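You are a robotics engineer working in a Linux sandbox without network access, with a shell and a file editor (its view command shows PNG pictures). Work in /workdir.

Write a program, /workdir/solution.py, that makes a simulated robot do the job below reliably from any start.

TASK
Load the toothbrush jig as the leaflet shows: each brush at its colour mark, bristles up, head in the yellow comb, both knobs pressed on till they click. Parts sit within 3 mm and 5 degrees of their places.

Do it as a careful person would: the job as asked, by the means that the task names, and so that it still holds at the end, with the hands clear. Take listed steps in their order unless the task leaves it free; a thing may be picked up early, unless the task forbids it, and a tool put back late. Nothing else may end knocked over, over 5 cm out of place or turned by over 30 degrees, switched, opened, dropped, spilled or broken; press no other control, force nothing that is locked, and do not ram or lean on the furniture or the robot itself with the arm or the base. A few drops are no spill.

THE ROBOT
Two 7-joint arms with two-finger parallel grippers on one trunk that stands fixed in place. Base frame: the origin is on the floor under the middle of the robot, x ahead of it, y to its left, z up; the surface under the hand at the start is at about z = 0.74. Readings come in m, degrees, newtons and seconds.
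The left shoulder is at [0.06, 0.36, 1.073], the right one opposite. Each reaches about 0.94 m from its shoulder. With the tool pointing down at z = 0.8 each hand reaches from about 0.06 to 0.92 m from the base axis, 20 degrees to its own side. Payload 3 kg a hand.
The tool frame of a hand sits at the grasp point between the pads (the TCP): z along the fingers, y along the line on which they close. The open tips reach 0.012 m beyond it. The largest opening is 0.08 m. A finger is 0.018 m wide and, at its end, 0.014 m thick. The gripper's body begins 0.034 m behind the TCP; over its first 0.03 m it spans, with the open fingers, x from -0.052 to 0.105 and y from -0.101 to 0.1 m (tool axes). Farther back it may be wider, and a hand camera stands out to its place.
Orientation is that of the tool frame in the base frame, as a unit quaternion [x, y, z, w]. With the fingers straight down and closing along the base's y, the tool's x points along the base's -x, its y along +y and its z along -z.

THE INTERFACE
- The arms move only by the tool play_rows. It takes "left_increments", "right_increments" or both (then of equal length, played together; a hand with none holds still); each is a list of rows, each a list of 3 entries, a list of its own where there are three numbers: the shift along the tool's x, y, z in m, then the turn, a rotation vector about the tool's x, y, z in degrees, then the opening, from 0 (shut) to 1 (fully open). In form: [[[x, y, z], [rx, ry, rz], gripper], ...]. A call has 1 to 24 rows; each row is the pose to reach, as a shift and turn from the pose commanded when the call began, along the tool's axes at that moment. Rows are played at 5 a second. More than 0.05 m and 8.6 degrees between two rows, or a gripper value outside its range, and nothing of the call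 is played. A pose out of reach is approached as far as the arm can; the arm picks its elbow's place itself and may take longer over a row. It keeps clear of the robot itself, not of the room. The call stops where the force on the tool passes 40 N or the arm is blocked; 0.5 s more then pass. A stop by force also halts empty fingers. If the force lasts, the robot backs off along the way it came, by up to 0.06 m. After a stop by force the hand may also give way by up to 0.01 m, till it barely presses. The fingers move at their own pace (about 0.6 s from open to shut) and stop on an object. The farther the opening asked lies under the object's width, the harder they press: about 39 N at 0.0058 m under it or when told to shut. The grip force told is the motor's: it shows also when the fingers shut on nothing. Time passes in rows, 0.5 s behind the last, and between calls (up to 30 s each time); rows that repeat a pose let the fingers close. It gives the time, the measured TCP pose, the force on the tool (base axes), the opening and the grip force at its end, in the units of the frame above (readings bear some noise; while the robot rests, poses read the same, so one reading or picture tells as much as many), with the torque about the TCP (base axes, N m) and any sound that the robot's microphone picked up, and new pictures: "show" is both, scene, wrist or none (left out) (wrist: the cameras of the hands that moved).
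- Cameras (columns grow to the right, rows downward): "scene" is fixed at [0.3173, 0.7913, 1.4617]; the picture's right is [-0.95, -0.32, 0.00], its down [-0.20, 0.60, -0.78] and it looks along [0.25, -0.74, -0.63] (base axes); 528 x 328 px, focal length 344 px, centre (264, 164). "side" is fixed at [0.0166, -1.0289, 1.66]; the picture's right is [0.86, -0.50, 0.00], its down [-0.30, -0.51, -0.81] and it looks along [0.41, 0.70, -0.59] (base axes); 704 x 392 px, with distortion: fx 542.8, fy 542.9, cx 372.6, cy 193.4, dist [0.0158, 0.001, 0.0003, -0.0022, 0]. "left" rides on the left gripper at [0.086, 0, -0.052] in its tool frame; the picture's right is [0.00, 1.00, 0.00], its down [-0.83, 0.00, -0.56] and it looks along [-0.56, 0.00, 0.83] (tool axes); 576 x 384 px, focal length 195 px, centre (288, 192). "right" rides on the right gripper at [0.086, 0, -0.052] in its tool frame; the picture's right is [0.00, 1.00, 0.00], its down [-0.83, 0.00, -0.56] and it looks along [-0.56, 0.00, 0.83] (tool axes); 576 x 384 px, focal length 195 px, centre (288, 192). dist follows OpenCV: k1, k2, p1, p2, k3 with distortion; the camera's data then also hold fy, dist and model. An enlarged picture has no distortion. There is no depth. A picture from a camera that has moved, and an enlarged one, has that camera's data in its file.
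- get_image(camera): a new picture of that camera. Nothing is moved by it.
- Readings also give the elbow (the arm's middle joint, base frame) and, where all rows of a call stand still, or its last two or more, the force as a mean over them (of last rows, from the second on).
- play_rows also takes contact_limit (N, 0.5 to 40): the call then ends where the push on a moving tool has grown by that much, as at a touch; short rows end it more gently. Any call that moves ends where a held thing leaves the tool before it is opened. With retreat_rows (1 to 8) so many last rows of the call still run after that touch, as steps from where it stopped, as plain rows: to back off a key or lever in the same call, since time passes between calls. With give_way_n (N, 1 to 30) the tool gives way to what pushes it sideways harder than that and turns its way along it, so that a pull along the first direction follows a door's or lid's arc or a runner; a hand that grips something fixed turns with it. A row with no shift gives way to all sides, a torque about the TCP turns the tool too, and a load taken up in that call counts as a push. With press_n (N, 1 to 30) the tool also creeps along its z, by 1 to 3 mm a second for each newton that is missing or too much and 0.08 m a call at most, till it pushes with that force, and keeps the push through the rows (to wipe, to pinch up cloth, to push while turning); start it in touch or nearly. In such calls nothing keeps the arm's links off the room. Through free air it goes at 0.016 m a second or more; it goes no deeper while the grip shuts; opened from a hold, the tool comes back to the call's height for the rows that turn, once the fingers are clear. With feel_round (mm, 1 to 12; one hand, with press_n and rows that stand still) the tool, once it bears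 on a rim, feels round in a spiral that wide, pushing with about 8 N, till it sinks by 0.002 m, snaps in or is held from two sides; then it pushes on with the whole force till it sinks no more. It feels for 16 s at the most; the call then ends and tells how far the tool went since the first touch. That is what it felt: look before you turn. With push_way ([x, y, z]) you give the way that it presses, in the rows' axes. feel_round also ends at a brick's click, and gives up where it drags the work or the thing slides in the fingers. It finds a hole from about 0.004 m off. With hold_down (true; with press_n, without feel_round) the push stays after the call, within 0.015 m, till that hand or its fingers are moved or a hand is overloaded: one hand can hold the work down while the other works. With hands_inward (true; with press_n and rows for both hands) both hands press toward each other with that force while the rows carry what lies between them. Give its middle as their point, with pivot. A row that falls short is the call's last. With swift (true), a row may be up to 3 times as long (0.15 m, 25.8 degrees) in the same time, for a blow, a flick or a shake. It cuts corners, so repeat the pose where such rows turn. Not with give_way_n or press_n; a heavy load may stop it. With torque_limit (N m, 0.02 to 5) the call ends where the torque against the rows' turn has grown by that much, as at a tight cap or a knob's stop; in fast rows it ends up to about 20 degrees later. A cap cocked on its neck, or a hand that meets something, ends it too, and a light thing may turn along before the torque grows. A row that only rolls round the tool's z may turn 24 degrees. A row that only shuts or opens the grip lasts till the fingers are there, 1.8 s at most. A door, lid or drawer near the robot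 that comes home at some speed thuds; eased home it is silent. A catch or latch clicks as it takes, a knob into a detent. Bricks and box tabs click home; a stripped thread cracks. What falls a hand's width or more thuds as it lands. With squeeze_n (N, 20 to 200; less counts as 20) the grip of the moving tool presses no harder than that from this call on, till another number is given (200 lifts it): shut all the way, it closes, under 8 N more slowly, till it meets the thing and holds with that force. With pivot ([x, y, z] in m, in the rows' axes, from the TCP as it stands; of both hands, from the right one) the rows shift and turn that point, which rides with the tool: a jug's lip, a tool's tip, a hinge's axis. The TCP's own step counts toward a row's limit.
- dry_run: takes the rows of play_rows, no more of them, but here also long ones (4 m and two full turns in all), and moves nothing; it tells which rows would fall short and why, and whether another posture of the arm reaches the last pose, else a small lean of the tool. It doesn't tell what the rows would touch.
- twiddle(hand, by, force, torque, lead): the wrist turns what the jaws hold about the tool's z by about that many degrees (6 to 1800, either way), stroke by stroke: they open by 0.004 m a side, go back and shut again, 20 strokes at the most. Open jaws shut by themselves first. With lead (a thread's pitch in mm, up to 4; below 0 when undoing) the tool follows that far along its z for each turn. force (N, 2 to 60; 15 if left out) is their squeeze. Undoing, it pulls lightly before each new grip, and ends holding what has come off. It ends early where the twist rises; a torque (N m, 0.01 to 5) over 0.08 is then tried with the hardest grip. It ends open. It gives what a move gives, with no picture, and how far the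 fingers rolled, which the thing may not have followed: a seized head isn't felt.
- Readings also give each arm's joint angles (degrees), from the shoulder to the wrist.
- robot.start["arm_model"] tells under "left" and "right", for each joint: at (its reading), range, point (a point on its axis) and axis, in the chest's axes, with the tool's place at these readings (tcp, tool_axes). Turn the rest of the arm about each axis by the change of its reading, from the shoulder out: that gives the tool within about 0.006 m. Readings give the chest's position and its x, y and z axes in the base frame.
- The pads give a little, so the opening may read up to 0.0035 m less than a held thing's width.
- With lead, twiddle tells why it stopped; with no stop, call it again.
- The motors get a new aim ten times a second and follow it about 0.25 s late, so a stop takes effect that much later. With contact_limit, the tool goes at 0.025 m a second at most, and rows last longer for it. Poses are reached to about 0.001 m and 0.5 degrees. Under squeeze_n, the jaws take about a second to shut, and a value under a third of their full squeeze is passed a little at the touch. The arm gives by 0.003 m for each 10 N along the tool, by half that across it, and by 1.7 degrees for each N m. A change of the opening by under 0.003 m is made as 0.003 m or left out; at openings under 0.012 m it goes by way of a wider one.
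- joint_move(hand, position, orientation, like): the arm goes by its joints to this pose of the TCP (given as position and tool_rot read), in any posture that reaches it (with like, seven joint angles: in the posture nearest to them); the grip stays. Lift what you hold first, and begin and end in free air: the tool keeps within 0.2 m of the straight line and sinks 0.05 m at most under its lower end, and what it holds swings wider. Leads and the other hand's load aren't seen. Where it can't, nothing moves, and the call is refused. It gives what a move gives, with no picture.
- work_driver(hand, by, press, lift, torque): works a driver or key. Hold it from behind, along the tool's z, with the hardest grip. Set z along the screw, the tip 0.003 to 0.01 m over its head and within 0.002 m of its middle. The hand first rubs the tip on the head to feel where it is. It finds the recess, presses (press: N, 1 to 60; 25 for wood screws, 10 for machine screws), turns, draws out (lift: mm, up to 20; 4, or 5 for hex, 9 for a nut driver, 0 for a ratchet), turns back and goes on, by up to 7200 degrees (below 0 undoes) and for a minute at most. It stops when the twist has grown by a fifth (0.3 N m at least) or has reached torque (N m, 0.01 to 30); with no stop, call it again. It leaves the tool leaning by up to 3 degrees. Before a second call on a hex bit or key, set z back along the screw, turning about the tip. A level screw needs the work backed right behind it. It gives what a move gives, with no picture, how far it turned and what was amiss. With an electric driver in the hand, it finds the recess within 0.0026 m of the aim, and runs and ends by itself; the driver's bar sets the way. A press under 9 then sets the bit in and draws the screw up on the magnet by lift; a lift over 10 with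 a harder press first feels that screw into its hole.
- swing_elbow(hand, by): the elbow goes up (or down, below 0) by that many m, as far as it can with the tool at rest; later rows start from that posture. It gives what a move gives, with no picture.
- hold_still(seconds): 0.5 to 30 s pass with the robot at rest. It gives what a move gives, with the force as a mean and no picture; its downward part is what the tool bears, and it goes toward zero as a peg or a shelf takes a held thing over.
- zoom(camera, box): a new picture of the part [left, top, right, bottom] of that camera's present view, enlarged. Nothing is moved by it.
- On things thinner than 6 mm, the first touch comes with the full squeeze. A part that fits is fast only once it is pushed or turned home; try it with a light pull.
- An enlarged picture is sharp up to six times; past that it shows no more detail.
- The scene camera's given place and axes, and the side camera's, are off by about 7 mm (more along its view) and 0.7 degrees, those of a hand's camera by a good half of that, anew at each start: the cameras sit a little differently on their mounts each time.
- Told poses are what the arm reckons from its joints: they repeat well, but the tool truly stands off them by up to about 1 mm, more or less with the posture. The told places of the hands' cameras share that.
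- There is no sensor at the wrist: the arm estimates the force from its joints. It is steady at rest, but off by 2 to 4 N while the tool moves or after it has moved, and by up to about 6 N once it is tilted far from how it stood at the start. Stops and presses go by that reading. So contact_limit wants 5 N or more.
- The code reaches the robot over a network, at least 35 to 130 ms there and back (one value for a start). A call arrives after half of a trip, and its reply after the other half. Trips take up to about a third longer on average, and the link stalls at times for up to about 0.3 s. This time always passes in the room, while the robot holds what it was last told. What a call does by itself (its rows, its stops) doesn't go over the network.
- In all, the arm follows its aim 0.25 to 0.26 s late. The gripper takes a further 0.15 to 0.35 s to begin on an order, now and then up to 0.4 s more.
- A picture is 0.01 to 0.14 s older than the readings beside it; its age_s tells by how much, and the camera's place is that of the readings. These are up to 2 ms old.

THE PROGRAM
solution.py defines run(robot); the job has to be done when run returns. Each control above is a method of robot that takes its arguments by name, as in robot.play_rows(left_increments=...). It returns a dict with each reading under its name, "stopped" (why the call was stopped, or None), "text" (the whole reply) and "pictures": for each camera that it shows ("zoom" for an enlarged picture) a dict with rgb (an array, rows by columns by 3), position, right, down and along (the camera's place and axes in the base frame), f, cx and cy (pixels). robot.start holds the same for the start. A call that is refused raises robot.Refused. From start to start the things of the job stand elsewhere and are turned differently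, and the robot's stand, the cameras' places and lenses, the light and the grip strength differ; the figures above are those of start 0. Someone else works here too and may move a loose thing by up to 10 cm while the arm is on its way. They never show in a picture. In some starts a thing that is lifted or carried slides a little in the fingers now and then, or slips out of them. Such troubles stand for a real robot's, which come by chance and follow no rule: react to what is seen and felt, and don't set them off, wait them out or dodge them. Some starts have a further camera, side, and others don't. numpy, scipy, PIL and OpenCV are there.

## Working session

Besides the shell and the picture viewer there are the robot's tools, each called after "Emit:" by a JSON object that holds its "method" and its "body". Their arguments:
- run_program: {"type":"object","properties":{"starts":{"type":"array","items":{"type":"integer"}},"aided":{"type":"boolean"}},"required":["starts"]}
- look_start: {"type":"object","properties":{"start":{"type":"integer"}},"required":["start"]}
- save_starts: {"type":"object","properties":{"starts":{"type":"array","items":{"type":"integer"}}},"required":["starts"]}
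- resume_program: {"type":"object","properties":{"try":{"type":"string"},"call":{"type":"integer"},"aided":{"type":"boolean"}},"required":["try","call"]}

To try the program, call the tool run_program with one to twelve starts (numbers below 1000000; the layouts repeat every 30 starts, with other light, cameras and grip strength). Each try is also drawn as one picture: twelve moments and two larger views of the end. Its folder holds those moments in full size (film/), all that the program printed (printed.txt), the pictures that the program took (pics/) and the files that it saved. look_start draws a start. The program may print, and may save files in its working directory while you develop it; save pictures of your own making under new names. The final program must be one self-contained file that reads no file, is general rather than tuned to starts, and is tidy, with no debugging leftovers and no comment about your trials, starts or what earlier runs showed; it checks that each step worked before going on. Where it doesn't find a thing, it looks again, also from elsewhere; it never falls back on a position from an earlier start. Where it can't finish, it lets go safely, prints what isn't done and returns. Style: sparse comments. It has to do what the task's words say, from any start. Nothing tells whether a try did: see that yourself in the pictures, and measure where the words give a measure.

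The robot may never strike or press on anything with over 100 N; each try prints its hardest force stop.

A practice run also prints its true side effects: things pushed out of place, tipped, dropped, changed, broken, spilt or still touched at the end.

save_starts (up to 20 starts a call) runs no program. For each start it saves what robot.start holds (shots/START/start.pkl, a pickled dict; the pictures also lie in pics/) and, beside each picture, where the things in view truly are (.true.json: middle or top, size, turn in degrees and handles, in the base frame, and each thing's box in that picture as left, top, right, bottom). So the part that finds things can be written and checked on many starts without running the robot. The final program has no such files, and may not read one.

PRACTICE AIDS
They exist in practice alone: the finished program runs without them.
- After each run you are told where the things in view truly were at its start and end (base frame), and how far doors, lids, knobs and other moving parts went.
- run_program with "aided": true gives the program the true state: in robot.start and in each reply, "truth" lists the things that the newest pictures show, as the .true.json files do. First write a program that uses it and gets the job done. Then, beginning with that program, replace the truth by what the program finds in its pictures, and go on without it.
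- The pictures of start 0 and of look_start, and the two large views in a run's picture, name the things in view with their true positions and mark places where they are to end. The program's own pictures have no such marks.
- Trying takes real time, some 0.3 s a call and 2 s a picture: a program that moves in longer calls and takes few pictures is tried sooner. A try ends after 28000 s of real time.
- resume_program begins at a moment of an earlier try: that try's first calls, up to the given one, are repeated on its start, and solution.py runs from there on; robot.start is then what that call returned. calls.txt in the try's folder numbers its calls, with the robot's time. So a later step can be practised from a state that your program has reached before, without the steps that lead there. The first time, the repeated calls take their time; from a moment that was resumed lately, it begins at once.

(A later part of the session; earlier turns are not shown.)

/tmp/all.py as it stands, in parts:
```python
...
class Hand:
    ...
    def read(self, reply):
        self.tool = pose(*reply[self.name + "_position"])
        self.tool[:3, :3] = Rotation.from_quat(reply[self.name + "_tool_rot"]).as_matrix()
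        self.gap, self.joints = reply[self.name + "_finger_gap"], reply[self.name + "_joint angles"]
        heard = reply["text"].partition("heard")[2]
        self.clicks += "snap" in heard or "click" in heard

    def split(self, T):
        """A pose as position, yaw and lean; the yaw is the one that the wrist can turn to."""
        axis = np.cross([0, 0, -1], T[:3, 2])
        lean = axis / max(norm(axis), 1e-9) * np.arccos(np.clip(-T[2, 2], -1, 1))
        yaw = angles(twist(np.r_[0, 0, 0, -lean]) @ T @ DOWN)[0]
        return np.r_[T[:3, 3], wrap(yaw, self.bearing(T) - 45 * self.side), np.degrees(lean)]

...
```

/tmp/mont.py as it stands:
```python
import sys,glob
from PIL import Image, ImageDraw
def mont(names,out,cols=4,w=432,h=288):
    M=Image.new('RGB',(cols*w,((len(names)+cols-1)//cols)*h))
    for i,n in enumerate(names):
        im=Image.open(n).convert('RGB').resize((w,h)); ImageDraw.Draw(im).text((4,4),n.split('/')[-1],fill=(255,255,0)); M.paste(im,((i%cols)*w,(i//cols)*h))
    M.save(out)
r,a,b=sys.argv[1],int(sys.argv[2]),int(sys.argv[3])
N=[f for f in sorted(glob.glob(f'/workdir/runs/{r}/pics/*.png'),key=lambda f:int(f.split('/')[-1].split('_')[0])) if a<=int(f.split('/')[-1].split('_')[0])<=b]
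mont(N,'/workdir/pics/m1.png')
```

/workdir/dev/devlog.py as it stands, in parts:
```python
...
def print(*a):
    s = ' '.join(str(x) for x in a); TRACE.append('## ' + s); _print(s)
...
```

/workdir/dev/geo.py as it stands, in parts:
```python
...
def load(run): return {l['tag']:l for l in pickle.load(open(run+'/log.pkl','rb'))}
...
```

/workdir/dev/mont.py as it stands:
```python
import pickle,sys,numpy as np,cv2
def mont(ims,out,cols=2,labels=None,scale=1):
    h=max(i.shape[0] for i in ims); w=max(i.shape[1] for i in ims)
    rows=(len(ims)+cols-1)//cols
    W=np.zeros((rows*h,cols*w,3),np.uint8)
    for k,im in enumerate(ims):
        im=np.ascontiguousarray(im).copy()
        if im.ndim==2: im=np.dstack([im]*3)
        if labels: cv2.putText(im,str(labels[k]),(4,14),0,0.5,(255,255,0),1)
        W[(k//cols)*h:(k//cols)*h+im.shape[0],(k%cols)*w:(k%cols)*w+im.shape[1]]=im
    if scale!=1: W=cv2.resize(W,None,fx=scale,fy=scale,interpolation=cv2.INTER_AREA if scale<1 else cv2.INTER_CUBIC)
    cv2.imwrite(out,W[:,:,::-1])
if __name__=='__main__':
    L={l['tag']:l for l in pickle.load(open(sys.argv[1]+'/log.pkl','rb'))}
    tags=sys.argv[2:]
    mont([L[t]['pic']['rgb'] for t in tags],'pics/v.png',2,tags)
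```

Emit:
{"method": "run_program", "body": {"starts": [141,142,143,144,145,146,147,148,149,150,151,152], "aided": false}}

```text
start 141: the program ran to its end; ended at 704 s after 415 calls; force stops 0; side effects: none; picture: runs/057_start141/film.png
truly, at the start (base frame, m): handle comb middle [0.441, 0.145, 0.753], turned 85.0 degrees; neck comb middle [0.834, 0.204, 0.753], turned -86.0 degrees; sample toothbrush middle [0.49, 0.455, 0.749], turned 92.0 degrees; sample toothbrush middle [0.419, -0.248, 0.749], turned -65.0 degrees; sample toothbrush middle [0.68, 0.472, 0.749], turned 94.0 degrees; sample toothbrush middle [0.552, -0.099, 0.749], turned -90.0 degrees; sample toothbrush middle [0.808, 0.503, 0.749], turned 75.0 degrees; sample toothbrush middle [0.73, -0.156, 0.749], turned -91.0 degrees; sample toothbrush middle [0.581, 0.455, 0.749], turned 93.0 degrees; sample toothbrush middle [0.798, -0.115, 0.749], turned 87.0 degrees; sample toothbrush middle [0.591, -0.166, 0.749], turned 90.0 degrees; sample toothbrush middle [0.74, 0.442, 0.749], turned 86.0 degrees; keeper bar middle [0.885, 0.085, 0.745], turned -90.0 degrees; push knob middle [0.506, 0.264, 0.749], turned 163.0 degrees; push knob middle [0.514, -0.064, 0.749], turned 168.0 degrees
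truly, at the end (base frame, m): handle comb middle [0.635, 0.151, 0.763], turned 90.0 degrees; neck comb middle [0.732, 0.151, 0.763], turned -90.0 degrees; sample toothbrush middle [0.683, 0.282, 0.775], turned 0.0 degrees; sample toothbrush middle [0.683, 0.253, 0.775], turned 0.0 degrees; sample toothbrush middle [0.683, 0.224, 0.775], turned 0.0 degrees; sample toothbrush middle [0.683, 0.137, 0.775], turned 0.0 degrees; sample toothbrush middle [0.685, 0.194, 0.775], turned 0.0 degrees; sample toothbrush middle [0.685, 0.108, 0.775], turned 0.0 degrees; sample toothbrush middle [0.684, 0.166, 0.775], turned 0.0 degrees; sample toothbrush middle [0.683, 0.078, 0.775], turned 0.0 degrees; sample toothbrush middle [0.683, 0.02, 0.775], turned 0.0 degrees; sample toothbrush middle [0.683, 0.049, 0.775], turned 0.0 degrees; keeper bar middle [0.688, 0.15, 0.784], turned -90.0 degrees; push knob middle [0.689, 0.316, 0.799], turned 159.0 degrees; push knob middle [0.689, -0.016, 0.799], turned 168.0 degrees
The jig is loaded.

start 142: the program ran to its end; ended at 725 s after 431 calls; force stops 0; side effects: none; picture: runs/057_start142/film.png
truly, at the start (base frame, m): handle comb middle [0.487, -0.026, 0.753], turned -100.0 degrees; neck comb middle [0.822, 0.004, 0.753], turned -84.0 degrees; sample toothbrush middle [0.48, 0.296, 0.749], turned 94.0 degrees; sample toothbrush middle [0.473, -0.241, 0.749], turned -19.0 degrees; sample toothbrush middle [0.67, 0.38, 0.749], turned 78.0 degrees; sample toothbrush middle [0.616, -0.289, 0.749], turned 86.0 degrees; sample toothbrush middle [0.858, 0.386, 0.749], turned 32.0 degrees; sample toothbrush middle [0.784, -0.285, 0.749], turned -97.0 degrees; sample toothbrush middle [0.574,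 0.342, 0.749], turned 93.0 degrees; sample toothbrush middle [0.904, -0.267, 0.749], turned -86.0 degrees; sample toothbrush middle [0.723, -0.323, 0.749], turned -84.0 degrees; sample toothbrush middle [0.737, 0.334, 0.749], turned -93.0 degrees; keeper bar middle [0.88, 0.081, 0.745], turned -87.0 degrees; push knob middle [0.528, 0.36, 0.749], turned -64.0 degrees; push knob middle [0.553, -0.092, 0.749], turned -163.0 degrees
truly, at the end (base frame, m): handle comb middle [0.635, 0.05, 0.763], turned -90.0 degrees; neck comb middle [0.732, 0.051, 0.763], turned -90.0 degrees; sample toothbrush middle [0.683, 0.181, 0.775], turned 0.0 degrees; sample toothbrush middle [0.683, 0.152, 0.775], turned 1.0 degrees; sample toothbrush middle [0.683, 0.123, 0.775], turned 0.0 degrees; sample toothbrush middle [0.683, 0.007, 0.775], turned 0.0 degrees; sample toothbrush middle [0.683, 0.094, 0.775], turned 0.0 degrees; sample toothbrush middle [0.684, 0.036, 0.775], turned 0.0 degrees; sample toothbrush middle [0.683, 0.065, 0.775], turned 0.0 degrees; sample toothbrush middle [0.683, -0.022, 0.775], turned 0.0 degrees; sample toothbrush middle [0.685, -0.08, 0.775], turned 1.0 degrees; sample toothbrush middle [0.684, -0.05, 0.775], turned 0.0 degrees; keeper bar middle [0.689, 0.05, 0.784], turned -90.0 degrees; push knob middle [0.689, 0.216, 0.799], turned -63.0 degrees; push knob middle [0.689, -0.116, 0.799], turned -164.0 degrees
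The jig is loaded.

start 143: the program ran to its end; ended at 632 s after 399 calls; force stops 0; side effects: none; picture: runs/057_start143/film.png
truly, at the start (base frame, m): handle comb middle [0.401, 0.007, 0.753], turned 99.0 degrees; neck comb middle [0.831, 0.007, 0.753], turned -91.0 degrees; sample toothbrush middle [0.488, 0.27, 0.749], turned 81.0 degrees; sample toothbrush middle [0.394, -0.286, 0.749], turned -127.0 degrees; sample toothbrush middle [0.546, 0.225, 0.749], turned 83.0 degrees; sample toothbrush middle [0.591, -0.328, 0.749], turned 99.0 degrees; sample toothbrush middle [0.888, 0.312, 0.749], turned -134.0 degrees; sample toothbrush middle [0.75, -0.363, 0.749], turned 89.0 degrees; sample toothbrush middle [0.674, 0.398, 0.749], turned -101.0 degrees; sample toothbrush middle [0.826, -0.334, 0.749], turned -88.0 degrees; sample toothbrush middle [0.663, -0.376, 0.749], turned 97.0 degrees; sample toothbrush middle [0.753, 0.274, 0.749], turned 79.0 degrees; keeper bar middle [0.882, -0.169, 0.745], turned 93.0 degrees; push knob middle [0.513, 0.104, 0.749], turned 148.0 degrees; push knob middle [0.536, -0.259, 0.749], turned -175.0 degrees
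truly, at the end (base frame, m): handle comb middle [0.635, -0.049, 0.763], turned 90.0 degrees; neck comb middle [0.732, -0.049, 0.763], turned 90.0 degrees; sample toothbrush middle [0.684, 0.082, 0.775], turned 0.0 degrees; sample toothbrush middle [0.683, 0.053, 0.775], turned 0.0 degrees; sample toothbrush middle [0.684, 0.024, 0.775], turned 0.0 degrees; sample toothbrush middle [0.683, -0.063, 0.775], turned 0.0 degrees; sample toothbrush middle [0.684, -0.034, 0.775], turned 0.0 degrees; sample toothbrush middle [0.683, -0.093, 0.775], turned 0.0 degrees; sample toothbrush middle [0.684, -0.005, 0.775], turned 0.0 degrees; sample toothbrush middle [0.683, -0.121, 0.775], turned 0.0 degrees; sample toothbrush middle [0.683, -0.18, 0.775], turned 0.0 degrees; sample toothbrush middle [0.684, -0.15, 0.775], turned 0.0 degrees; keeper bar middle [0.69, -0.049, 0.784], turned 90.0 degrees; push knob middle [0.689, 0.116, 0.799], turned 148.0 degrees; push knob middle [0.689, -0.216, 0.799], turned -174.0 degrees
The jig is loaded.

start 144: the program ran to its end; ended at 783 s after 473 calls; force stops 0; side effects: none; picture: runs/057_start144/film.png
truly, at the start (base frame, m): handle comb middle [0.533, 0.061, 0.753], turned -92.0 degrees; neck comb middle [0.81, 0.02, 0.753], turned -92.0 degrees; sample toothbrush middle [0.346, 0.395, 0.749], turned -82.0 degrees; sample toothbrush middle [0.524, -0.275, 0.749], turned 88.0 degrees; sample toothbrush middle [0.682, 0.427, 0.749], turned 85.0 degrees; sample toothbrush middle [0.597, -0.321, 0.749], turned 92.0 degrees; sample toothbrush middle [0.945, 0.402, 0.749], turned -130.0 degrees; sample toothbrush middle [0.725, -0.313, 0.749], turned 87.0 degrees; sample toothbrush middle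 [0.599, 0.321, 0.749], turned 66.0 degrees; sample toothbrush middle [0.815, -0.265, 0.749], turned 113.0 degrees; sample toothbrush middle [0.656, -0.288, 0.749], turned -86.0 degrees; sample toothbrush middle [0.826, 0.356, 0.749], turned -80.0 degrees; keeper bar middle [0.877, 0.05, 0.745], turned -90.0 degrees; push knob middle [0.489, 0.228, 0.749], turned 115.0 degrees; push knob middle [0.397, -0.038, 0.749], turned 112.0 degrees
truly, at the end (base frame, m): handle comb middle [0.635, 0.05, 0.763], turned -90.0 degrees; neck comb middle [0.732, 0.051, 0.763], turned -90.0 degrees; sample toothbrush middle [0.683, 0.181, 0.775], turned 0.0 degrees; sample toothbrush middle [0.683, 0.152, 0.775], turned 0.0 degrees; sample toothbrush middle [0.684, 0.123, 0.775], turned 0.0 degrees; sample toothbrush middle [0.683, 0.036, 0.775], turned 0.0 degrees; sample toothbrush middle [0.683, 0.007, 0.775], turned 0.0 degrees; sample toothbrush middle [0.684, 0.065, 0.775], turned 0.0 degrees; sample toothbrush middle [0.685, 0.094, 0.775], turned 0.0 degrees; sample toothbrush middle [0.683, -0.022, 0.775], turned 0.0 degrees; sample toothbrush middle [0.683, -0.08, 0.775], turned 0.0 degrees; sample toothbrush middle [0.683, -0.051, 0.775], turned 0.0 degrees; keeper bar middle [0.689, 0.049, 0.784], turned -90.0 degrees; push knob middle [0.689, 0.216, 0.799], turned 115.0 degrees; push knob middle [0.689, -0.116, 0.799], turned 112.0 degrees
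The jig is loaded.

start 145: the program ran to its end; ended at 697 s after 445 calls; force stops 0; side effects: none; picture: runs/057_start145/film.png
truly, at the start (base frame, m): handle comb middle [0.419, -0.002, 0.753], turned 39.0 degrees; neck comb middle [0.801, 0.04, 0.753], turned -90.0 degrees; sample toothbrush middle [0.447, 0.366, 0.749], turned 135.0 degrees; sample toothbrush middle [0.377, -0.225, 0.749], turned -34.0 degrees; sample toothbrush middle [0.674, 0.402, 0.749], turned 77.0 degrees; sample toothbrush middle [0.557, -0.364, 0.749], turned -84.0 degrees; sample toothbrush middle [0.815, 0.309, 0.749], turned -69.0 degrees; sample toothbrush middle [0.74, -0.321, 0.749], turned 72.0 degrees; sample toothbrush middle [0.57, 0.421, 0.749], turned 81.0 degrees; sample toothbrush middle [0.845, -0.287, 0.749], turned -114.0 degrees; sample toothbrush middle [0.62, -0.299, 0.749], turned -87.0 degrees; sample toothbrush middle [0.74, 0.371, 0.749], turned -90.0 degrees; keeper bar middle [0.895, 0.096, 0.745], turned -89.0 degrees; push knob middle [0.48, 0.19, 0.749], turned 141.0 degrees; push knob middle [0.56, -0.138, 0.749], turned 94.0 degrees
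truly, at the end (base frame, m): handle comb middle [0.635, 0.051, 0.763], turned 90.0 degrees; neck comb middle [0.732, 0.051, 0.763], turned -90.0 degrees; sample toothbrush middle [0.683, 0.182, 0.775], turned 0.0 degrees; sample toothbrush middle [0.685, 0.152, 0.775], turned 0.0 degrees; sample toothbrush middle [0.684, 0.123, 0.775], turned 0.0 degrees; sample toothbrush middle [0.684, 0.007, 0.775], turned 0.0 degrees; sample toothbrush middle [0.684, 0.065, 0.775], turned 0.0 degrees; sample toothbrush middle [0.684, 0.036, 0.775], turned 0.0 degrees; sample toothbrush middle [0.684, 0.094, 0.775], turned 0.0 degrees; sample toothbrush middle [0.684, -0.022, 0.775], turned 0.0 degrees; sample toothbrush middle [0.685, -0.08, 0.775], turned 0.0 degrees; sample toothbrush middle [0.684, -0.051, 0.775], turned 0.0 degrees; keeper bar middle [0.689, 0.05, 0.784], turned -90.0 degrees; push knob middle [0.689, 0.216, 0.799], turned 141.0 degrees; push knob middle [0.689, -0.116, 0.799], turned 94.0 degrees
The jig is loaded.

start 146: the program ran to its end; ended at 999 s after 593 calls; force stops 0; side effects: none; picture: runs/057_start146/film.png
truly, at the start (base frame, m): handle comb middle [0.496, -0.002, 0.753], turned -99.0 degrees; neck comb middle [0.817, 0.088, 0.753], turned -91.0 degrees; sample toothbrush middle [0.476, 0.369, 0.749], turned 91.0 degrees; sample toothbrush middle [0.421, -0.228, 0.749], turned 171.0 degrees; sample toothbrush middle [0.678, 0.372, 0.749], turned 82.0 degrees; sample toothbrush middle [0.555, -0.308, 0.749], turned 95.0 degrees; sample toothbrush middle [0.883, 0.488, 0.749], turned -31.0 degrees; sample toothbrush middle [0.735, -0.254, 0.749], turned 96.0 degrees; sample toothbrush middle [0.536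, 0.275, 0.749], turned 85.0 degrees; sample toothbrush middle [0.823, -0.302, 0.749], turned -86.0 degrees; sample toothbrush middle [0.614, -0.297, 0.749], turned -79.0 degrees; sample toothbrush middle [0.744, 0.414, 0.749], turned -80.0 degrees; keeper bar middle [0.867, 0.031, 0.745], turned -89.0 degrees; push knob middle [0.425, 0.194, 0.749], turned 148.0 degrees; push knob middle [0.429, 0.005, 0.749], turned -2.0 degrees
truly, at the end (base frame, m): handle comb middle [0.635, 0.051, 0.763], turned -90.0 degrees; neck comb middle [0.732, 0.05, 0.763], turned 90.0 degrees; sample toothbrush middle [0.684, 0.181, 0.775], turned -1.0 degrees; sample toothbrush middle [0.683, 0.152, 0.775], turned -1.0 degrees; sample toothbrush middle [0.683, 0.123, 0.775], turned -1.0 degrees; sample toothbrush middle [0.684, 0.007, 0.775], turned -1.0 degrees; sample toothbrush middle [0.683, 0.094, 0.775], turned 0.0 degrees; sample toothbrush middle [0.684, 0.036, 0.775], turned 0.0 degrees; sample toothbrush middle [0.684, 0.065, 0.775], turned -1.0 degrees; sample toothbrush middle [0.684, -0.022, 0.775], turned 0.0 degrees; sample toothbrush middle [0.684, -0.08, 0.775], turned 0.0 degrees; sample toothbrush middle [0.684, -0.051, 0.775], turned 0.0 degrees; keeper bar middle [0.689, 0.051, 0.784], turned -90.0 degrees; push knob middle [0.689, 0.216, 0.799], turned 148.0 degrees; push knob middle [0.689, -0.116, 0.799], turned -2.0 degrees
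Looking again: the orange brush is not where it was.
Looking again: the red bar is not where it was.
The jig is loaded.

start 147: the program ran to its end; ended at 608 s after 381 calls; force stops 0; side effects: none; picture: runs/057_start147/film.png
truly, at the start (base frame, m): handle comb middle [0.517, -0.083, 0.753], turned -97.0 degrees; neck comb middle [0.827, -0.054, 0.753], turned 88.0 degrees; sample toothbrush middle [0.471, 0.252, 0.749], turned -83.0 degrees; sample toothbrush middle [0.352, -0.316, 0.749], turned 82.0 degrees; sample toothbrush middle [0.691, 0.29, 0.749], turned 112.0 degrees; sample toothbrush middle [0.569, -0.374, 0.749], turned 117.0 degrees; sample toothbrush middle [0.807, 0.278, 0.749], turned -87.0 degrees; sample toothbrush middle [0.758, -0.327, 0.749], turned 90.0 degrees; sample toothbrush middle [0.537, 0.268, 0.749], turned 88.0 degrees; sample toothbrush middle [0.821, -0.34, 0.749], turned 88.0 degrees; sample toothbrush middle [0.699, -0.347, 0.749], turned -79.0 degrees; sample toothbrush middle [0.76, 0.293, 0.749], turned -92.0 degrees; keeper bar middle [0.877, -0.124, 0.745], turned -90.0 degrees; push knob middle [0.349, 0.066, 0.749], turned 94.0 degrees; push knob middle [0.454, -0.23, 0.749], turned -157.0 degrees
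truly, at the end (base frame, m): handle comb middle [0.635, -0.049, 0.763], turned -90.0 degrees; neck comb middle [0.732, -0.05, 0.763], turned 90.0 degrees; sample toothbrush middle [0.683, 0.081, 0.775], turned 0.0 degrees; sample toothbrush middle [0.684, 0.052, 0.775], turned 0.0 degrees; sample toothbrush middle [0.683, 0.023, 0.775], turned 0.0 degrees; sample toothbrush middle [0.683, -0.093, 0.775], turned 0.0 degrees; sample toothbrush middle [0.683, -0.006, 0.775], turned 0.0 degrees; sample toothbrush middle [0.683, -0.064, 0.775], turned 0.0 degrees; sample toothbrush middle [0.683, -0.035, 0.775], turned 0.0 degrees; sample toothbrush middle [0.683, -0.122, 0.775], turned 0.0 degrees; sample toothbrush middle [0.683, -0.18, 0.775], turned 0.0 degrees; sample toothbrush middle [0.684, -0.151, 0.775], turned 0.0 degrees; keeper bar middle [0.689, -0.049, 0.784], turned -90.0 degrees; push knob middle [0.689, 0.116, 0.799], turned 94.0 degrees; push knob middle [0.689, -0.216, 0.799], turned -156.0 degrees
The jig is loaded.

start 148: the program ran to its end; ended at 2046 s after 1063 calls; force stops 2, the hardest at 42 N; side effects: none; picture: runs/057_start148/film.png
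truly, at the start (base frame, m): handle comb middle [0.406, 0.092, 0.753], turned 14.0 degrees; neck comb middle [0.825, 0.121, 0.753], turned -90.0 degrees; sample toothbrush middle [0.472, 0.405, 0.749], turned 131.0 degrees; sample toothbrush middle [0.479, -0.249, 0.749], turned 49.0 degrees; sample toothbrush middle [0.685, 0.451, 0.749], turned 90.0 degrees; sample toothbrush middle [0.59, -0.258, 0.749], turned -80.0 degrees; sample toothbrush middle [0.861, 0.402, 0.749], turned -65.0 degrees; sample toothbrush middle [0.744, -0.24, 0.749], turned -88.0 degrees; sample toothbrush middle [0.584, 0.401, 0.749], turned 84.0 degrees; sample toothbrush middle [0.936, -0.255, 0.749], turned -145.0 degrees; sample toothbrush middle [0.693, -0.244, 0.749], turned -86.0 degrees; sample toothbrush middle [0.755, 0.4, 0.749], turned -111.0 degrees; keeper bar middle [0.878, 0.097, 0.745], turned -91.0 degrees; push knob middle [0.466, 0.223, 0.749], turned 70.0 degrees; push knob middle [0.481, -0.096, 0.749], turned -157.0 degrees
truly, at the end (base frame, m): handle comb middle [0.625, 0.1, 0.763], turned 86.0 degrees; neck comb middle [0.732, 0.1, 0.763], turned -90.0 degrees; sample toothbrush middle [0.683, 0.231, 0.775], turned 0.0 degrees; sample toothbrush middle [0.683, 0.202, 0.775], turned 0.0 degrees; sample toothbrush middle [0.683, 0.173, 0.775], turned 0.0 degrees; sample toothbrush middle [0.683, 0.057, 0.775], turned 0.0 degrees; sample toothbrush middle [0.684, 0.144, 0.775], turned 0.0 degrees; sample toothbrush middle [0.685, 0.086, 0.775], turned 0.0 degrees; sample toothbrush middle [0.683, 0.115, 0.775], turned 0.0 degrees; sample toothbrush middle [0.683, 0.028, 0.775], turned 0.0 degrees; sample toothbrush middle [0.683, -0.03, 0.775], turned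 0.0 degrees; sample toothbrush middle [0.684, -0.001, 0.775], turned 0.0 degrees; keeper bar middle [0.69, 0.1, 0.784], turned -90.0 degrees; push knob middle [0.689, 0.266, 0.799], turned 70.0 degrees; push knob middle [0.689, -0.066, 0.799], turned -157.0 degrees
Looking again: the yellow comb slipped out of the fingers.
Looking again: the pink brush slipped out of the fingers.
Looking again: the left hand was stopped on its way.
Looking again: the orange brush slipped out of the fingers.
Looking again: the green brush does not lie as it was put.
Looking again: the green brush does not lie as it was put.
Looking again: the pink brush does not lie as it was put.
The jig is loaded.

start 149: the program ran to its end; ended at 638 s after 403 calls; force stops 0; side effects: none; picture: runs/057_start149/film.png
truly, at the start (base frame, m): handle comb middle [0.436, 0.016, 0.753], turned -44.0 degrees; neck comb middle [0.819, 0.072, 0.753], turned -95.0 degrees; sample toothbrush middle [0.342, 0.235, 0.749], turned -128.0 degrees; sample toothbrush middle [0.477, -0.257, 0.749], turned -117.0 degrees; sample toothbrush middle [0.657, 0.439, 0.749], turned 98.0 degrees; sample toothbrush middle [0.604, -0.333, 0.749], turned 90.0 degrees; sample toothbrush middle [0.844, 0.406, 0.749], turned -72.0 degrees; sample toothbrush middle [0.738, -0.297, 0.749], turned 100.0 degrees; sample toothbrush middle [0.531, 0.415, 0.749], turned 58.0 degrees; sample toothbrush middle [0.846, -0.362, 0.749], turned -131.0 degrees; sample toothbrush middle [0.661, -0.224, 0.749], turned -83.0 degrees; sample toothbrush middle [0.745, 0.346, 0.749], turned -79.0 degrees; keeper bar middle [0.877, 0.05, 0.745], turned -90.0 degrees; push knob middle [0.541, 0.273, 0.749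], turned -53.0 degrees; push knob middle [0.386, -0.186, 0.749], turned -140.0 degrees
truly, at the end (base frame, m): handle comb middle [0.635, 0.051, 0.763], turned -90.0 degrees; neck comb middle [0.732, 0.051, 0.763], turned 90.0 degrees; sample toothbrush middle [0.683, 0.181, 0.775], turned 0.0 degrees; sample toothbrush middle [0.683, 0.153, 0.775], turned 0.0 degrees; sample toothbrush middle [0.684, 0.123, 0.775], turned 0.0 degrees; sample toothbrush middle [0.683, 0.008, 0.775], turned 0.0 degrees; sample toothbrush middle [0.683, 0.066, 0.775], turned 0.0 degrees; sample toothbrush middle [0.683, 0.037, 0.775], turned 0.0 degrees; sample toothbrush middle [0.684, 0.095, 0.775], turned 0.0 degrees; sample toothbrush middle [0.684, -0.022, 0.775], turned 0.0 degrees; sample toothbrush middle [0.684, -0.079, 0.775], turned 0.0 degrees; sample toothbrush middle [0.683, -0.051, 0.775], turned 0.0 degrees; keeper bar middle [0.69, 0.05, 0.784], turned -90.0 degrees; push knob middle [0.689, 0.216, 0.799], turned -53.0 degrees; push knob middle [0.689, -0.116, 0.799], turned -139.0 degrees
The jig is loaded.

start 150: the program ran to its end; ended at 636 s after 404 calls; force stops 0; side effects: none; picture: runs/057_start150/film.png
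truly, at the start (base frame, m): handle comb middle [0.387, -0.007, 0.753], turned -99.0 degrees; neck comb middle [0.804, 0.033, 0.753], turned 92.0 degrees; sample toothbrush middle [0.458, 0.307, 0.749], turned 116.0 degrees; sample toothbrush middle [0.477, -0.406, 0.749], turned -124.0 degrees; sample toothbrush middle [0.676, 0.297, 0.749], turned 94.0 degrees; sample toothbrush middle [0.596, -0.355, 0.749], turned 112.0 degrees; sample toothbrush middle [0.89, 0.305, 0.749], turned 14.0 degrees; sample toothbrush middle [0.713, -0.412, 0.749], turned -89.0 degrees; sample toothbrush middle [0.619, 0.36, 0.749], turned 94.0 degrees; sample toothbrush middle [0.841, -0.359, 0.749], turned 147.0 degrees; sample toothbrush middle [0.679, -0.346, 0.749], turned 92.0 degrees; sample toothbrush middle [0.752, 0.312, 0.749], turned -85.0 degrees; keeper bar middle [0.877, -0.05, 0.745], turned -90.0 degrees; push knob middle [0.565, 0.241, 0.749], turned 42.0 degrees; push knob middle [0.414, -0.242, 0.749], turned -73.0 degrees
truly, at the end (base frame, m): handle comb middle [0.635, -0.049, 0.763], turned -90.0 degrees; neck comb middle [0.732, -0.049, 0.763], turned 90.0 degrees; sample toothbrush middle [0.683, 0.082, 0.775], turned 0.0 degrees; sample toothbrush middle [0.685, 0.053, 0.775], turned 0.0 degrees; sample toothbrush middle [0.684, 0.023, 0.775], turned 0.0 degrees; sample toothbrush middle [0.684, -0.063, 0.775], turned 0.0 degrees; sample toothbrush middle [0.684, -0.034, 0.775], turned 0.0 degrees; sample toothbrush middle [0.683, -0.092, 0.775], turned 0.0 degrees; sample toothbrush middle [0.684, -0.005, 0.775], turned 0.0 degrees; sample toothbrush middle [0.684, -0.121, 0.775], turned 0.0 degrees; sample toothbrush middle [0.683, -0.18, 0.775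], turned 0.0 degrees; sample toothbrush middle [0.683, -0.15, 0.775], turned 0.0 degrees; keeper bar middle [0.689, -0.049, 0.784], turned -90.0 degrees; push knob middle [0.689, 0.116, 0.799], turned 42.0 degrees; push knob middle [0.689, -0.216, 0.799], turned -72.0 degrees
The jig is loaded.

start 151: the program ran to its end; ended at 754 s after 468 calls; force stops 0; side effects: none; picture: runs/057_start151/film.png
truly, at the start (base frame, m): handle comb middle [0.409, 0.085, 0.753], turned 104.0 degrees; neck comb middle [0.807, 0.157, 0.753], turned -94.0 degrees; sample toothbrush middle [0.531, 0.609, 0.749], turned -105.0 degrees; sample toothbrush middle [0.407, -0.179, 0.749], turned 67.0 degrees; sample toothbrush middle [0.656, 0.453, 0.749], turned 94.0 degrees; sample toothbrush middle [0.532, -0.146, 0.749], turned 60.0 degrees; sample toothbrush middle [0.839, 0.434, 0.749], turned -108.0 degrees; sample toothbrush middle [0.776, -0.177, 0.749], turned 88.0 degrees; sample toothbrush middle [0.498, 0.393, 0.749], turned 104.0 degrees; sample toothbrush middle [0.83, -0.181, 0.749], turned 95.0 degrees; sample toothbrush middle [0.684, -0.199, 0.749], turned 103.0 degrees; sample toothbrush middle [0.738, 0.539, 0.749], turned -81.0 degrees; keeper bar middle [0.879, -0.061, 0.745], turned -90.0 degrees; push knob middle [0.605, 0.345, 0.749], turned -117.0 degrees; push knob middle [0.499, 0.055, 0.749], turned 142.0 degrees
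truly, at the end (base frame, m): handle comb middle [0.635, 0.151, 0.763], turned 90.0 degrees; neck comb middle [0.732, 0.151, 0.763], turned -90.0 degrees; sample toothbrush middle [0.683, 0.282, 0.775], turned 0.0 degrees; sample toothbrush middle [0.684, 0.253, 0.775], turned 0.0 degrees; sample toothbrush middle [0.683, 0.224, 0.775], turned 0.0 degrees; sample toothbrush middle [0.684, 0.137, 0.775], turned 0.0 degrees; sample toothbrush middle [0.683, 0.194, 0.775], turned 0.0 degrees; sample toothbrush middle [0.685, 0.108, 0.775], turned 0.0 degrees; sample toothbrush middle [0.683, 0.166, 0.775], turned 0.0 degrees; sample toothbrush middle [0.683, 0.078, 0.775], turned 0.0 degrees; sample toothbrush middle [0.683, 0.02, 0.775], turned 0.0 degrees; sample toothbrush middle [0.683, 0.05, 0.775], turned 0.0 degrees; keeper bar middle [0.689, 0.151, 0.784], turned -90.0 degrees; push knob middle [0.689, 0.316, 0.799], turned -118.0 degrees; push knob middle [0.689, -0.016, 0.799], turned 142.0 degrees
Looking again: the pink brush slipped out of the fingers.
The jig is loaded.

start 152: the program ran to its end; ended at 690 s after 437 calls; force stops 0; side effects: none; picture: runs/057_start152/film.png
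truly, at the start (base frame, m): handle comb middle [0.439, -0.021, 0.753], turned 76.0 degrees; neck comb middle [0.817, -0.002, 0.753], turned 96.0 degrees; sample toothbrush middle [0.43, 0.319, 0.749], turned -65.0 degrees; sample toothbrush middle [0.47, -0.334, 0.749], turned 85.0 degrees; sample toothbrush middle [0.659, 0.385, 0.749], turned 94.0 degrees; sample toothbrush middle [0.579, -0.234, 0.749], turned 83.0 degrees; sample toothbrush middle [0.825, 0.378, 0.749], turned 78.0 degrees; sample toothbrush middle [0.769, -0.289, 0.749], turned -116.0 degrees; sample toothbrush middle [0.557, 0.419, 0.749], turned 65.0 degrees; sample toothbrush middle [0.915, -0.27, 0.749], turned -114.0 degrees; sample toothbrush middle [0.674, -0.252, 0.749], turned -77.0 degrees; sample toothbrush middle [0.749, 0.42, 0.749], turned -103.0 degrees; keeper bar middle [0.869, 0.026, 0.745], turned -90.0 degrees; push knob middle [0.49, 0.165, 0.749], turned -42.0 degrees; push knob middle [0.532, -0.154, 0.749], turned 138.0 degrees
truly, at the end (base frame, m): handle comb middle [0.635, 0.051, 0.763], turned 90.0 degrees; neck comb middle [0.732, 0.05, 0.763], turned 90.0 degrees; sample toothbrush middle [0.683, 0.181, 0.775], turned -1.0 degrees; sample toothbrush middle [0.683, 0.152, 0.775], turned -1.0 degrees; sample toothbrush middle [0.683, 0.123, 0.775], turned -1.0 degrees; sample toothbrush middle [0.683, 0.036, 0.775], turned 0.0 degrees; sample toothbrush middle [0.684, 0.065, 0.775], turned 0.0 degrees; sample toothbrush middle [0.684, 0.007, 0.775], turned 0.0 degrees; sample toothbrush middle [0.684, 0.094, 0.775], turned 0.0 degrees; sample toothbrush middle [0.683, -0.022, 0.775], turned -1.0 degrees; sample toothbrush middle [0.684, -0.08, 0.775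], turned 0.0 degrees; sample toothbrush middle [0.684, -0.051, 0.775], turned 0.0 degrees; keeper bar middle [0.69, 0.05, 0.784], turned -90.0 degrees; push knob middle [0.689, 0.216, 0.799], turned -43.0 degrees; push knob middle [0.689, -0.116, 0.799], turned 138.0 degrees
The jig is loaded.
```

View /workdir/runs/057_start148/film.png

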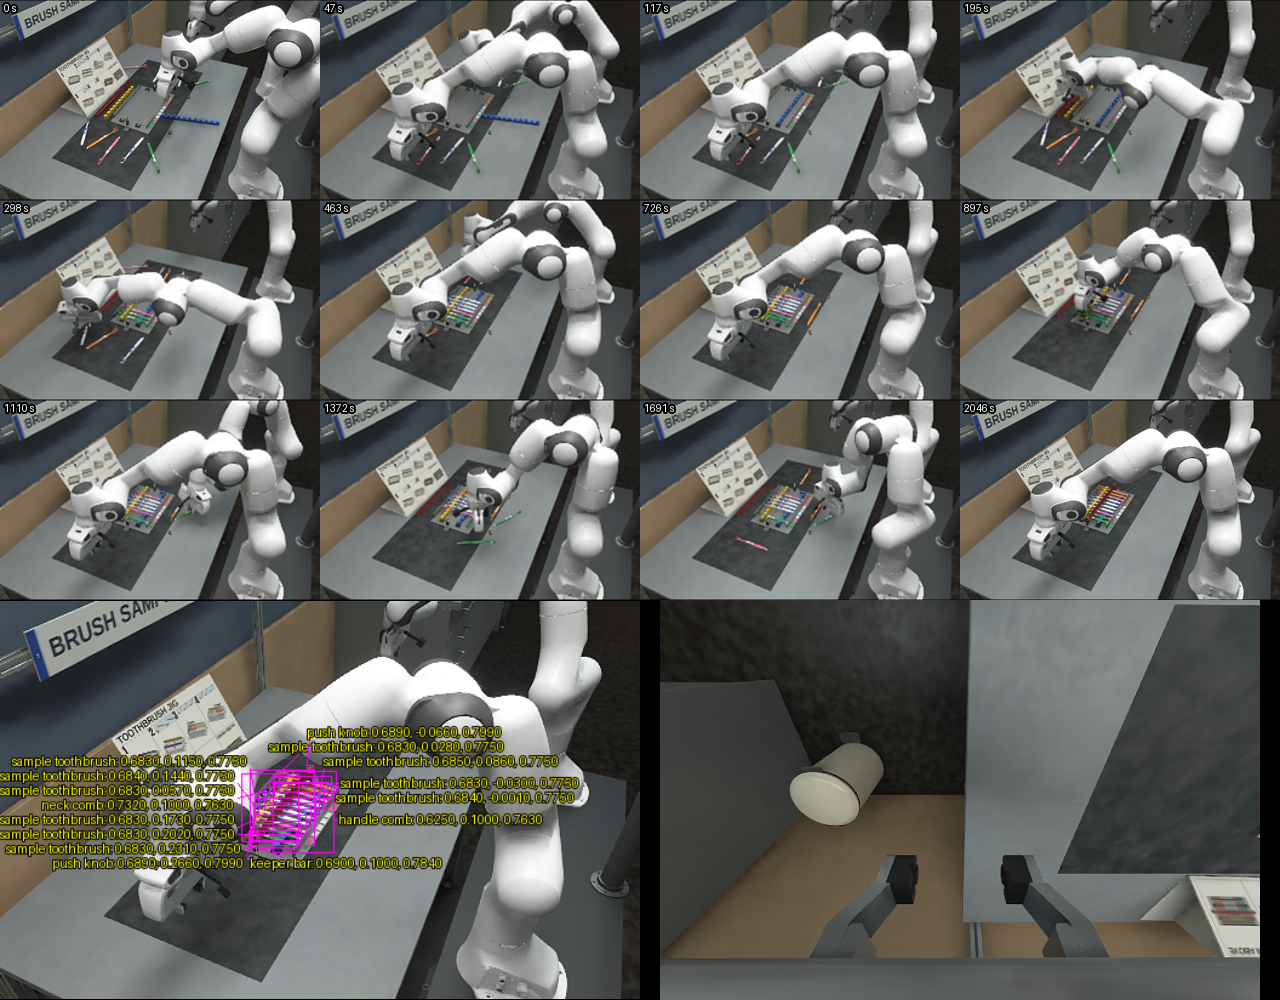

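```bash
cd /workdir/runs/057_start148; ls . film; ls pics | wc -l; grep -n -i "stop\|heard\|thud" calls.txt | cut -c1-220 | head -60; head -5 calls.txt | cut -c1-300
```

```text
.:
calls.txt
film
film.png
pics
printed.txt
solution.py

film:
00_0s.png
01_47s.png
02_117s.png
03_195s.png
04_298s.png
05_463s.png
06_726s.png
07_897s.png
08_1110s.png
09_1372s.png
10_1691s.png
11_2046s.png
584
1 3.2 s play_rows
2 5.1 s play_rows
3 5.2 s get_image
4 7.5 s play_rows
5 7.6 s zoom
```

```bash
cd /workdir/runs/057_start148; ls pics | head -8; grep -c . calls.txt; python3 - <<'E'
import glob,json,re
fs=sorted(glob.glob('pics/*.png'))
print(len(fs))
print([f[5:-4] for f in fs[::6]])
print(open(fs[100][:-4]+'.json').read()[:600])
E
cat /workdir/mont.py
```

```text
000_left.json
000_left.png
000_right.json
000_right.png
000_scene.json
000_scene.png
000_side.json
000_side.png
1063
292
['000_left', '007_zoom', '021_left', '036_zoom', '049_right', '075_right', '098_left', '1014_zoom', '1036_zoom', '1056_zoom', '106_right', '1092_left', '113_right', '134_left', '164_zoom', '201_zoom', '238_zoom', '273_zoom', '297_left', '314_zoom', '346_zoom', '365_zoom', '402_left', '416_right', '435_left', '459_zoom', '494_zoom', '516_left', '542_zoom', '558_right', '576_zoom', '596_zoom', '617_zoom', '651_left', '668_left', '682_right', '698_zoom', '719_zoom', '745_right', '777_right', '803_zoom', '818_left', '835_zoom', '855_zoom', '877_zoom', '893_zoom', '920_zoom', '952_zoom', '991_zoom']
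{"position": [0.6051, -0.3356, 0.8591], "right": [-0.9825, -0.1862, 0.0005], "down": [-0.1535, 0.8112, 0.5643], "along": [-0.1055, 0.5544, -0.8255], "f": 281.6, "cx": 285.8, "cy": 259.1, "age_s": 0.035}cat: /workdir/mont.py: No such file or directory
```

```bash
cd /workdir/runs/057_start148; python3 - <<'E'
import glob,json,re,cv2,numpy as np
fs=sorted(glob.glob('pics/*.png'),key=lambda f:int(f[5:].split('_')[0]))
# views that show the blue comb's place with a wide lens
sel=[]
for f in fs:
    j=json.load(open(f[:-4]+'.json'))
    if 'position' not in j or 'scene' in f or 'side' in f: continue
    P=np.array([[0.635,0.1+s*0.15,0.765] for s in (1,-1)])-j['position']
    z=P@j['along']; u=j['cx']+j['f']*(P@j['right'])/z; v=j['cy']+j['f']*(P@j['down'])/z
    if (z>0.05).all() and (u>0).all() and (u<576).all() and (v>0).all() and (v<384).all(): sel.append((f,j))
print([f[5:-4] for f,_ in sel])
ims=[]
for f,j in sel:
    X,Y=np.meshgrid(np.arange(0.70,0.56,-0.001),np.arange(0.29,-0.09,-0.001),indexing='ij')
    P=np.stack([X,Y,np.full_like(X,0.768)],-1)-j['position']
    z=P@j['along']; u=j['cx']+j['f']*(P@j['right'])/z; v=j['cy']+j['f']*(P@j['down'])/z
    im=cv2.remap(cv2.imread(f),u.astype('f'),v.astype('f'),cv2.INTER_LINEAR)
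    cv2.putText(im,f[5:-4],(2,12),0,0.45,(0,0,255),1); ims.append(im)
ims=ims[::max(1,len(ims)//40)][:40]
while len(ims)%4: ims.append(ims[0]*0)
cv2.imwrite('/tmp/a.png',np.vstack([np.hstack(ims[i:i+4]) for i in range(0,len(ims),4)]))
E
```

```text
['000_left', '000_right', '004_left', '021_left', '026_left', '028_left', '047_right', '054_right', '057_right', '064_right', '094_left', '098_left', '101_left', '106_right', '110_right', '113_right', '118_zoom', '132_left', '248_right', '256_zoom', '265_right', '284_right', '293_left', '297_left', '299_left', '304_right', '308_right', '310_right', '361_zoom', '394_left', '399_left', '404_left', '406_left', '410_right', '416_right', '429_zoom', '435_left', '444_left', '452_zoom', '468_right', '492_right', '508_right', '530_right', '546_left', '550_left', '552_left', '556_right', '560_right', '562_right', '571_zoom', '584_left', '592_zoom', '601_left', '629_right', '636_right', '651_left', '668_left', '672_left', '674_left', '678_right', '682_right', '684_right', '734_right', '741_right', '756_left', '777_right', '814_left', '818_left', '820_left', '823_right', '827_right', '829_right', '835_zoom', '837_zoom', '850_left', '853_zoom', '893_zoom', '1008_zoom', '1034_left', '1056_zoom', '1067_left', '1073_left', '1092_left', '1094_left']
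```

View /tmp/a.png

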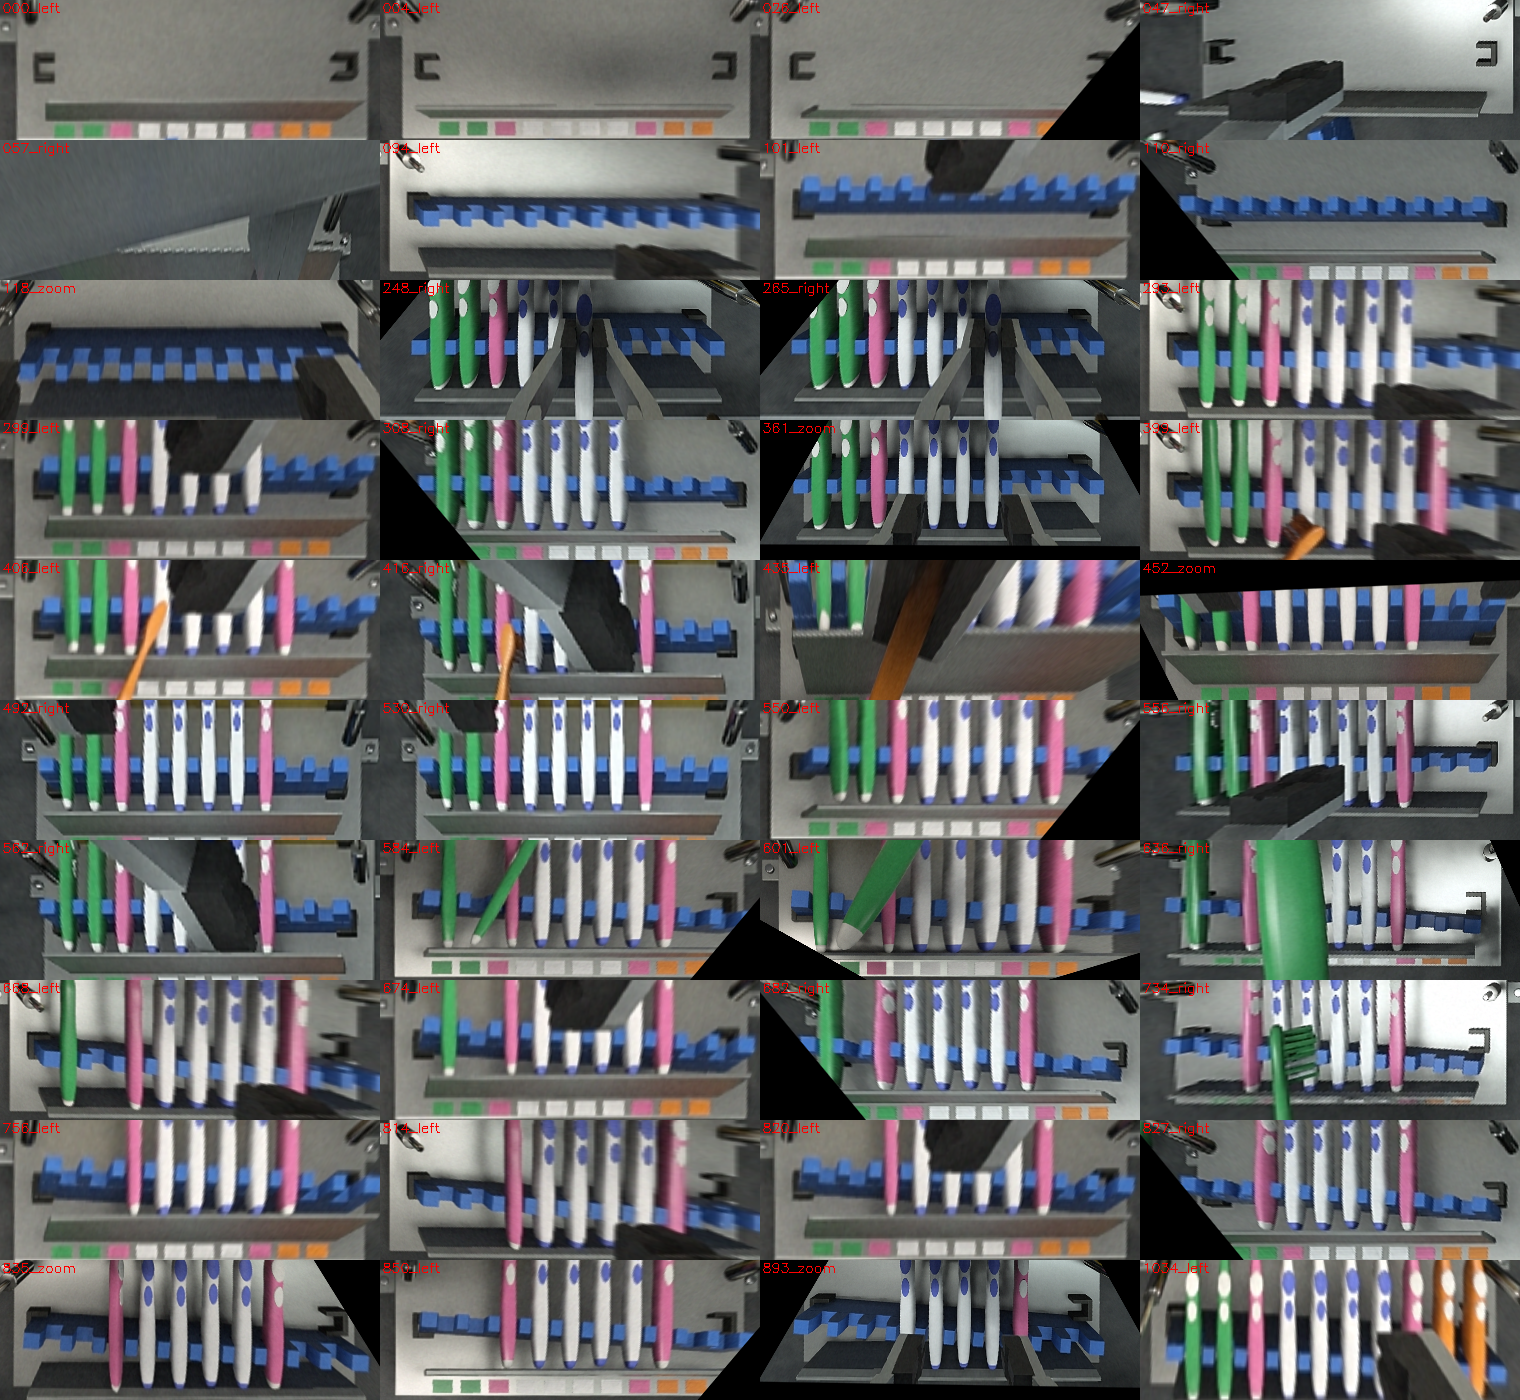

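```bash
cd /workdir/dev; cat build.sh t_res.py; ./build.sh; sed -n 530,580p ../runs/057_start148/calls.txt | tr '\n' ';'
```

```text
#!/bin/bash
# build.sh [test.py] : development build with logging
cd /workdir/dev; cat p[0-9]*.py $1 devlog.py > ../solution.py; python3 -m py_compile ../solution.py


class Resumed:
    def __init__(self, robot):
        self._r = robot
        a, b = robot.get_image(camera='left'), robot.get_image(camera='right')
        self.start = {'arm_model': {'left': {'point': [[0.06, 0.36, 0.0]]}, 'right': {'point': [[0.06, -0.36, 0.0]]}}, 'chest position': [0, 0, 1.073], 'chest axes': np.eye(3).tolist(), **robot.start, **b}
        self.start['pictures'] = {**a['pictures'], **b['pictures']}
    def __getattr__(self, name): return getattr(self._r, name)
_run1 = run
def run(robot): _run1(Resumed(robot))
_survey = Cell.survey
N = [0]
def few(self, views=None):
    N[0] += 1
    if N[0] == 1:
        for kind, local in list(self.steps())[:SEATED]:
            part = Part(kind, self.jig @ local); part.seat = local; self.parts.append(part)
    if N[0] > SURVEYS: raise Lost('enough')
    return _survey(self, views)
Cell.survey = few
SEATED, SURVEYS = 1, 3
_steps = Cell.open_steps
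Cell.open_steps = lambda self: [s for s in _steps(self) if s[0].sort == 'comb']
530 995.3 s play_rows;531 995.4 s get_image;532 1000.0 s play_rows;533 1003.5 s play_rows;534 1003.7 s zoom;535 1007.5 s play_rows;536 1007.6 s zoom;537 1011.4 s play_rows;538 1011.5 s zoom;539 1015.4 s play_rows;540 1015.5 s zoom;541 1026.3 s play_rows;542 1026.5 s zoom;543 1028.0 s play_rows;544 1029.6 s play_rows;545 1030.8 s play_rows;546 1032.2 s play_rows;547 1032.3 s get_image;548 1034.8 s play_rows;549 1035.0 s get_image;550 1036.3 s play_rows;551 1037.7 s play_rows;552 1038.7 s play_rows;553 1040.3 s play_rows;554 1041.9 s play_rows;555 1044.5 s play_rows;556 1044.6 s get_image;557 1049.8 s play_rows;558 1050.0 s zoom;559 1053.8 s play_rows;560 1053.9 s zoom;561 1057.7 s play_rows;562 1057.8 s zoom;563 1067.8 s play_rows;564 1067.9 s zoom;565 1069.0 s play_rows;566 1070.5 s play_rows;567 1071.7 s play_rows;568 1073.1 s play_rows;569 1076.8 s play_rows;570 1080.4 s play_rows;571 1084.2 s play_rows;572 1087.8 s play_rows;573 1087.9 s get_image;574 1088.0 s get_image;575 1089.5 s play_rows;576 1091.0 s play_rows;577 1093.2 s play_rows;578 1094.4 s play_rows;579 1095.4 s play_rows;580 1097.4 s play_rows;
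```

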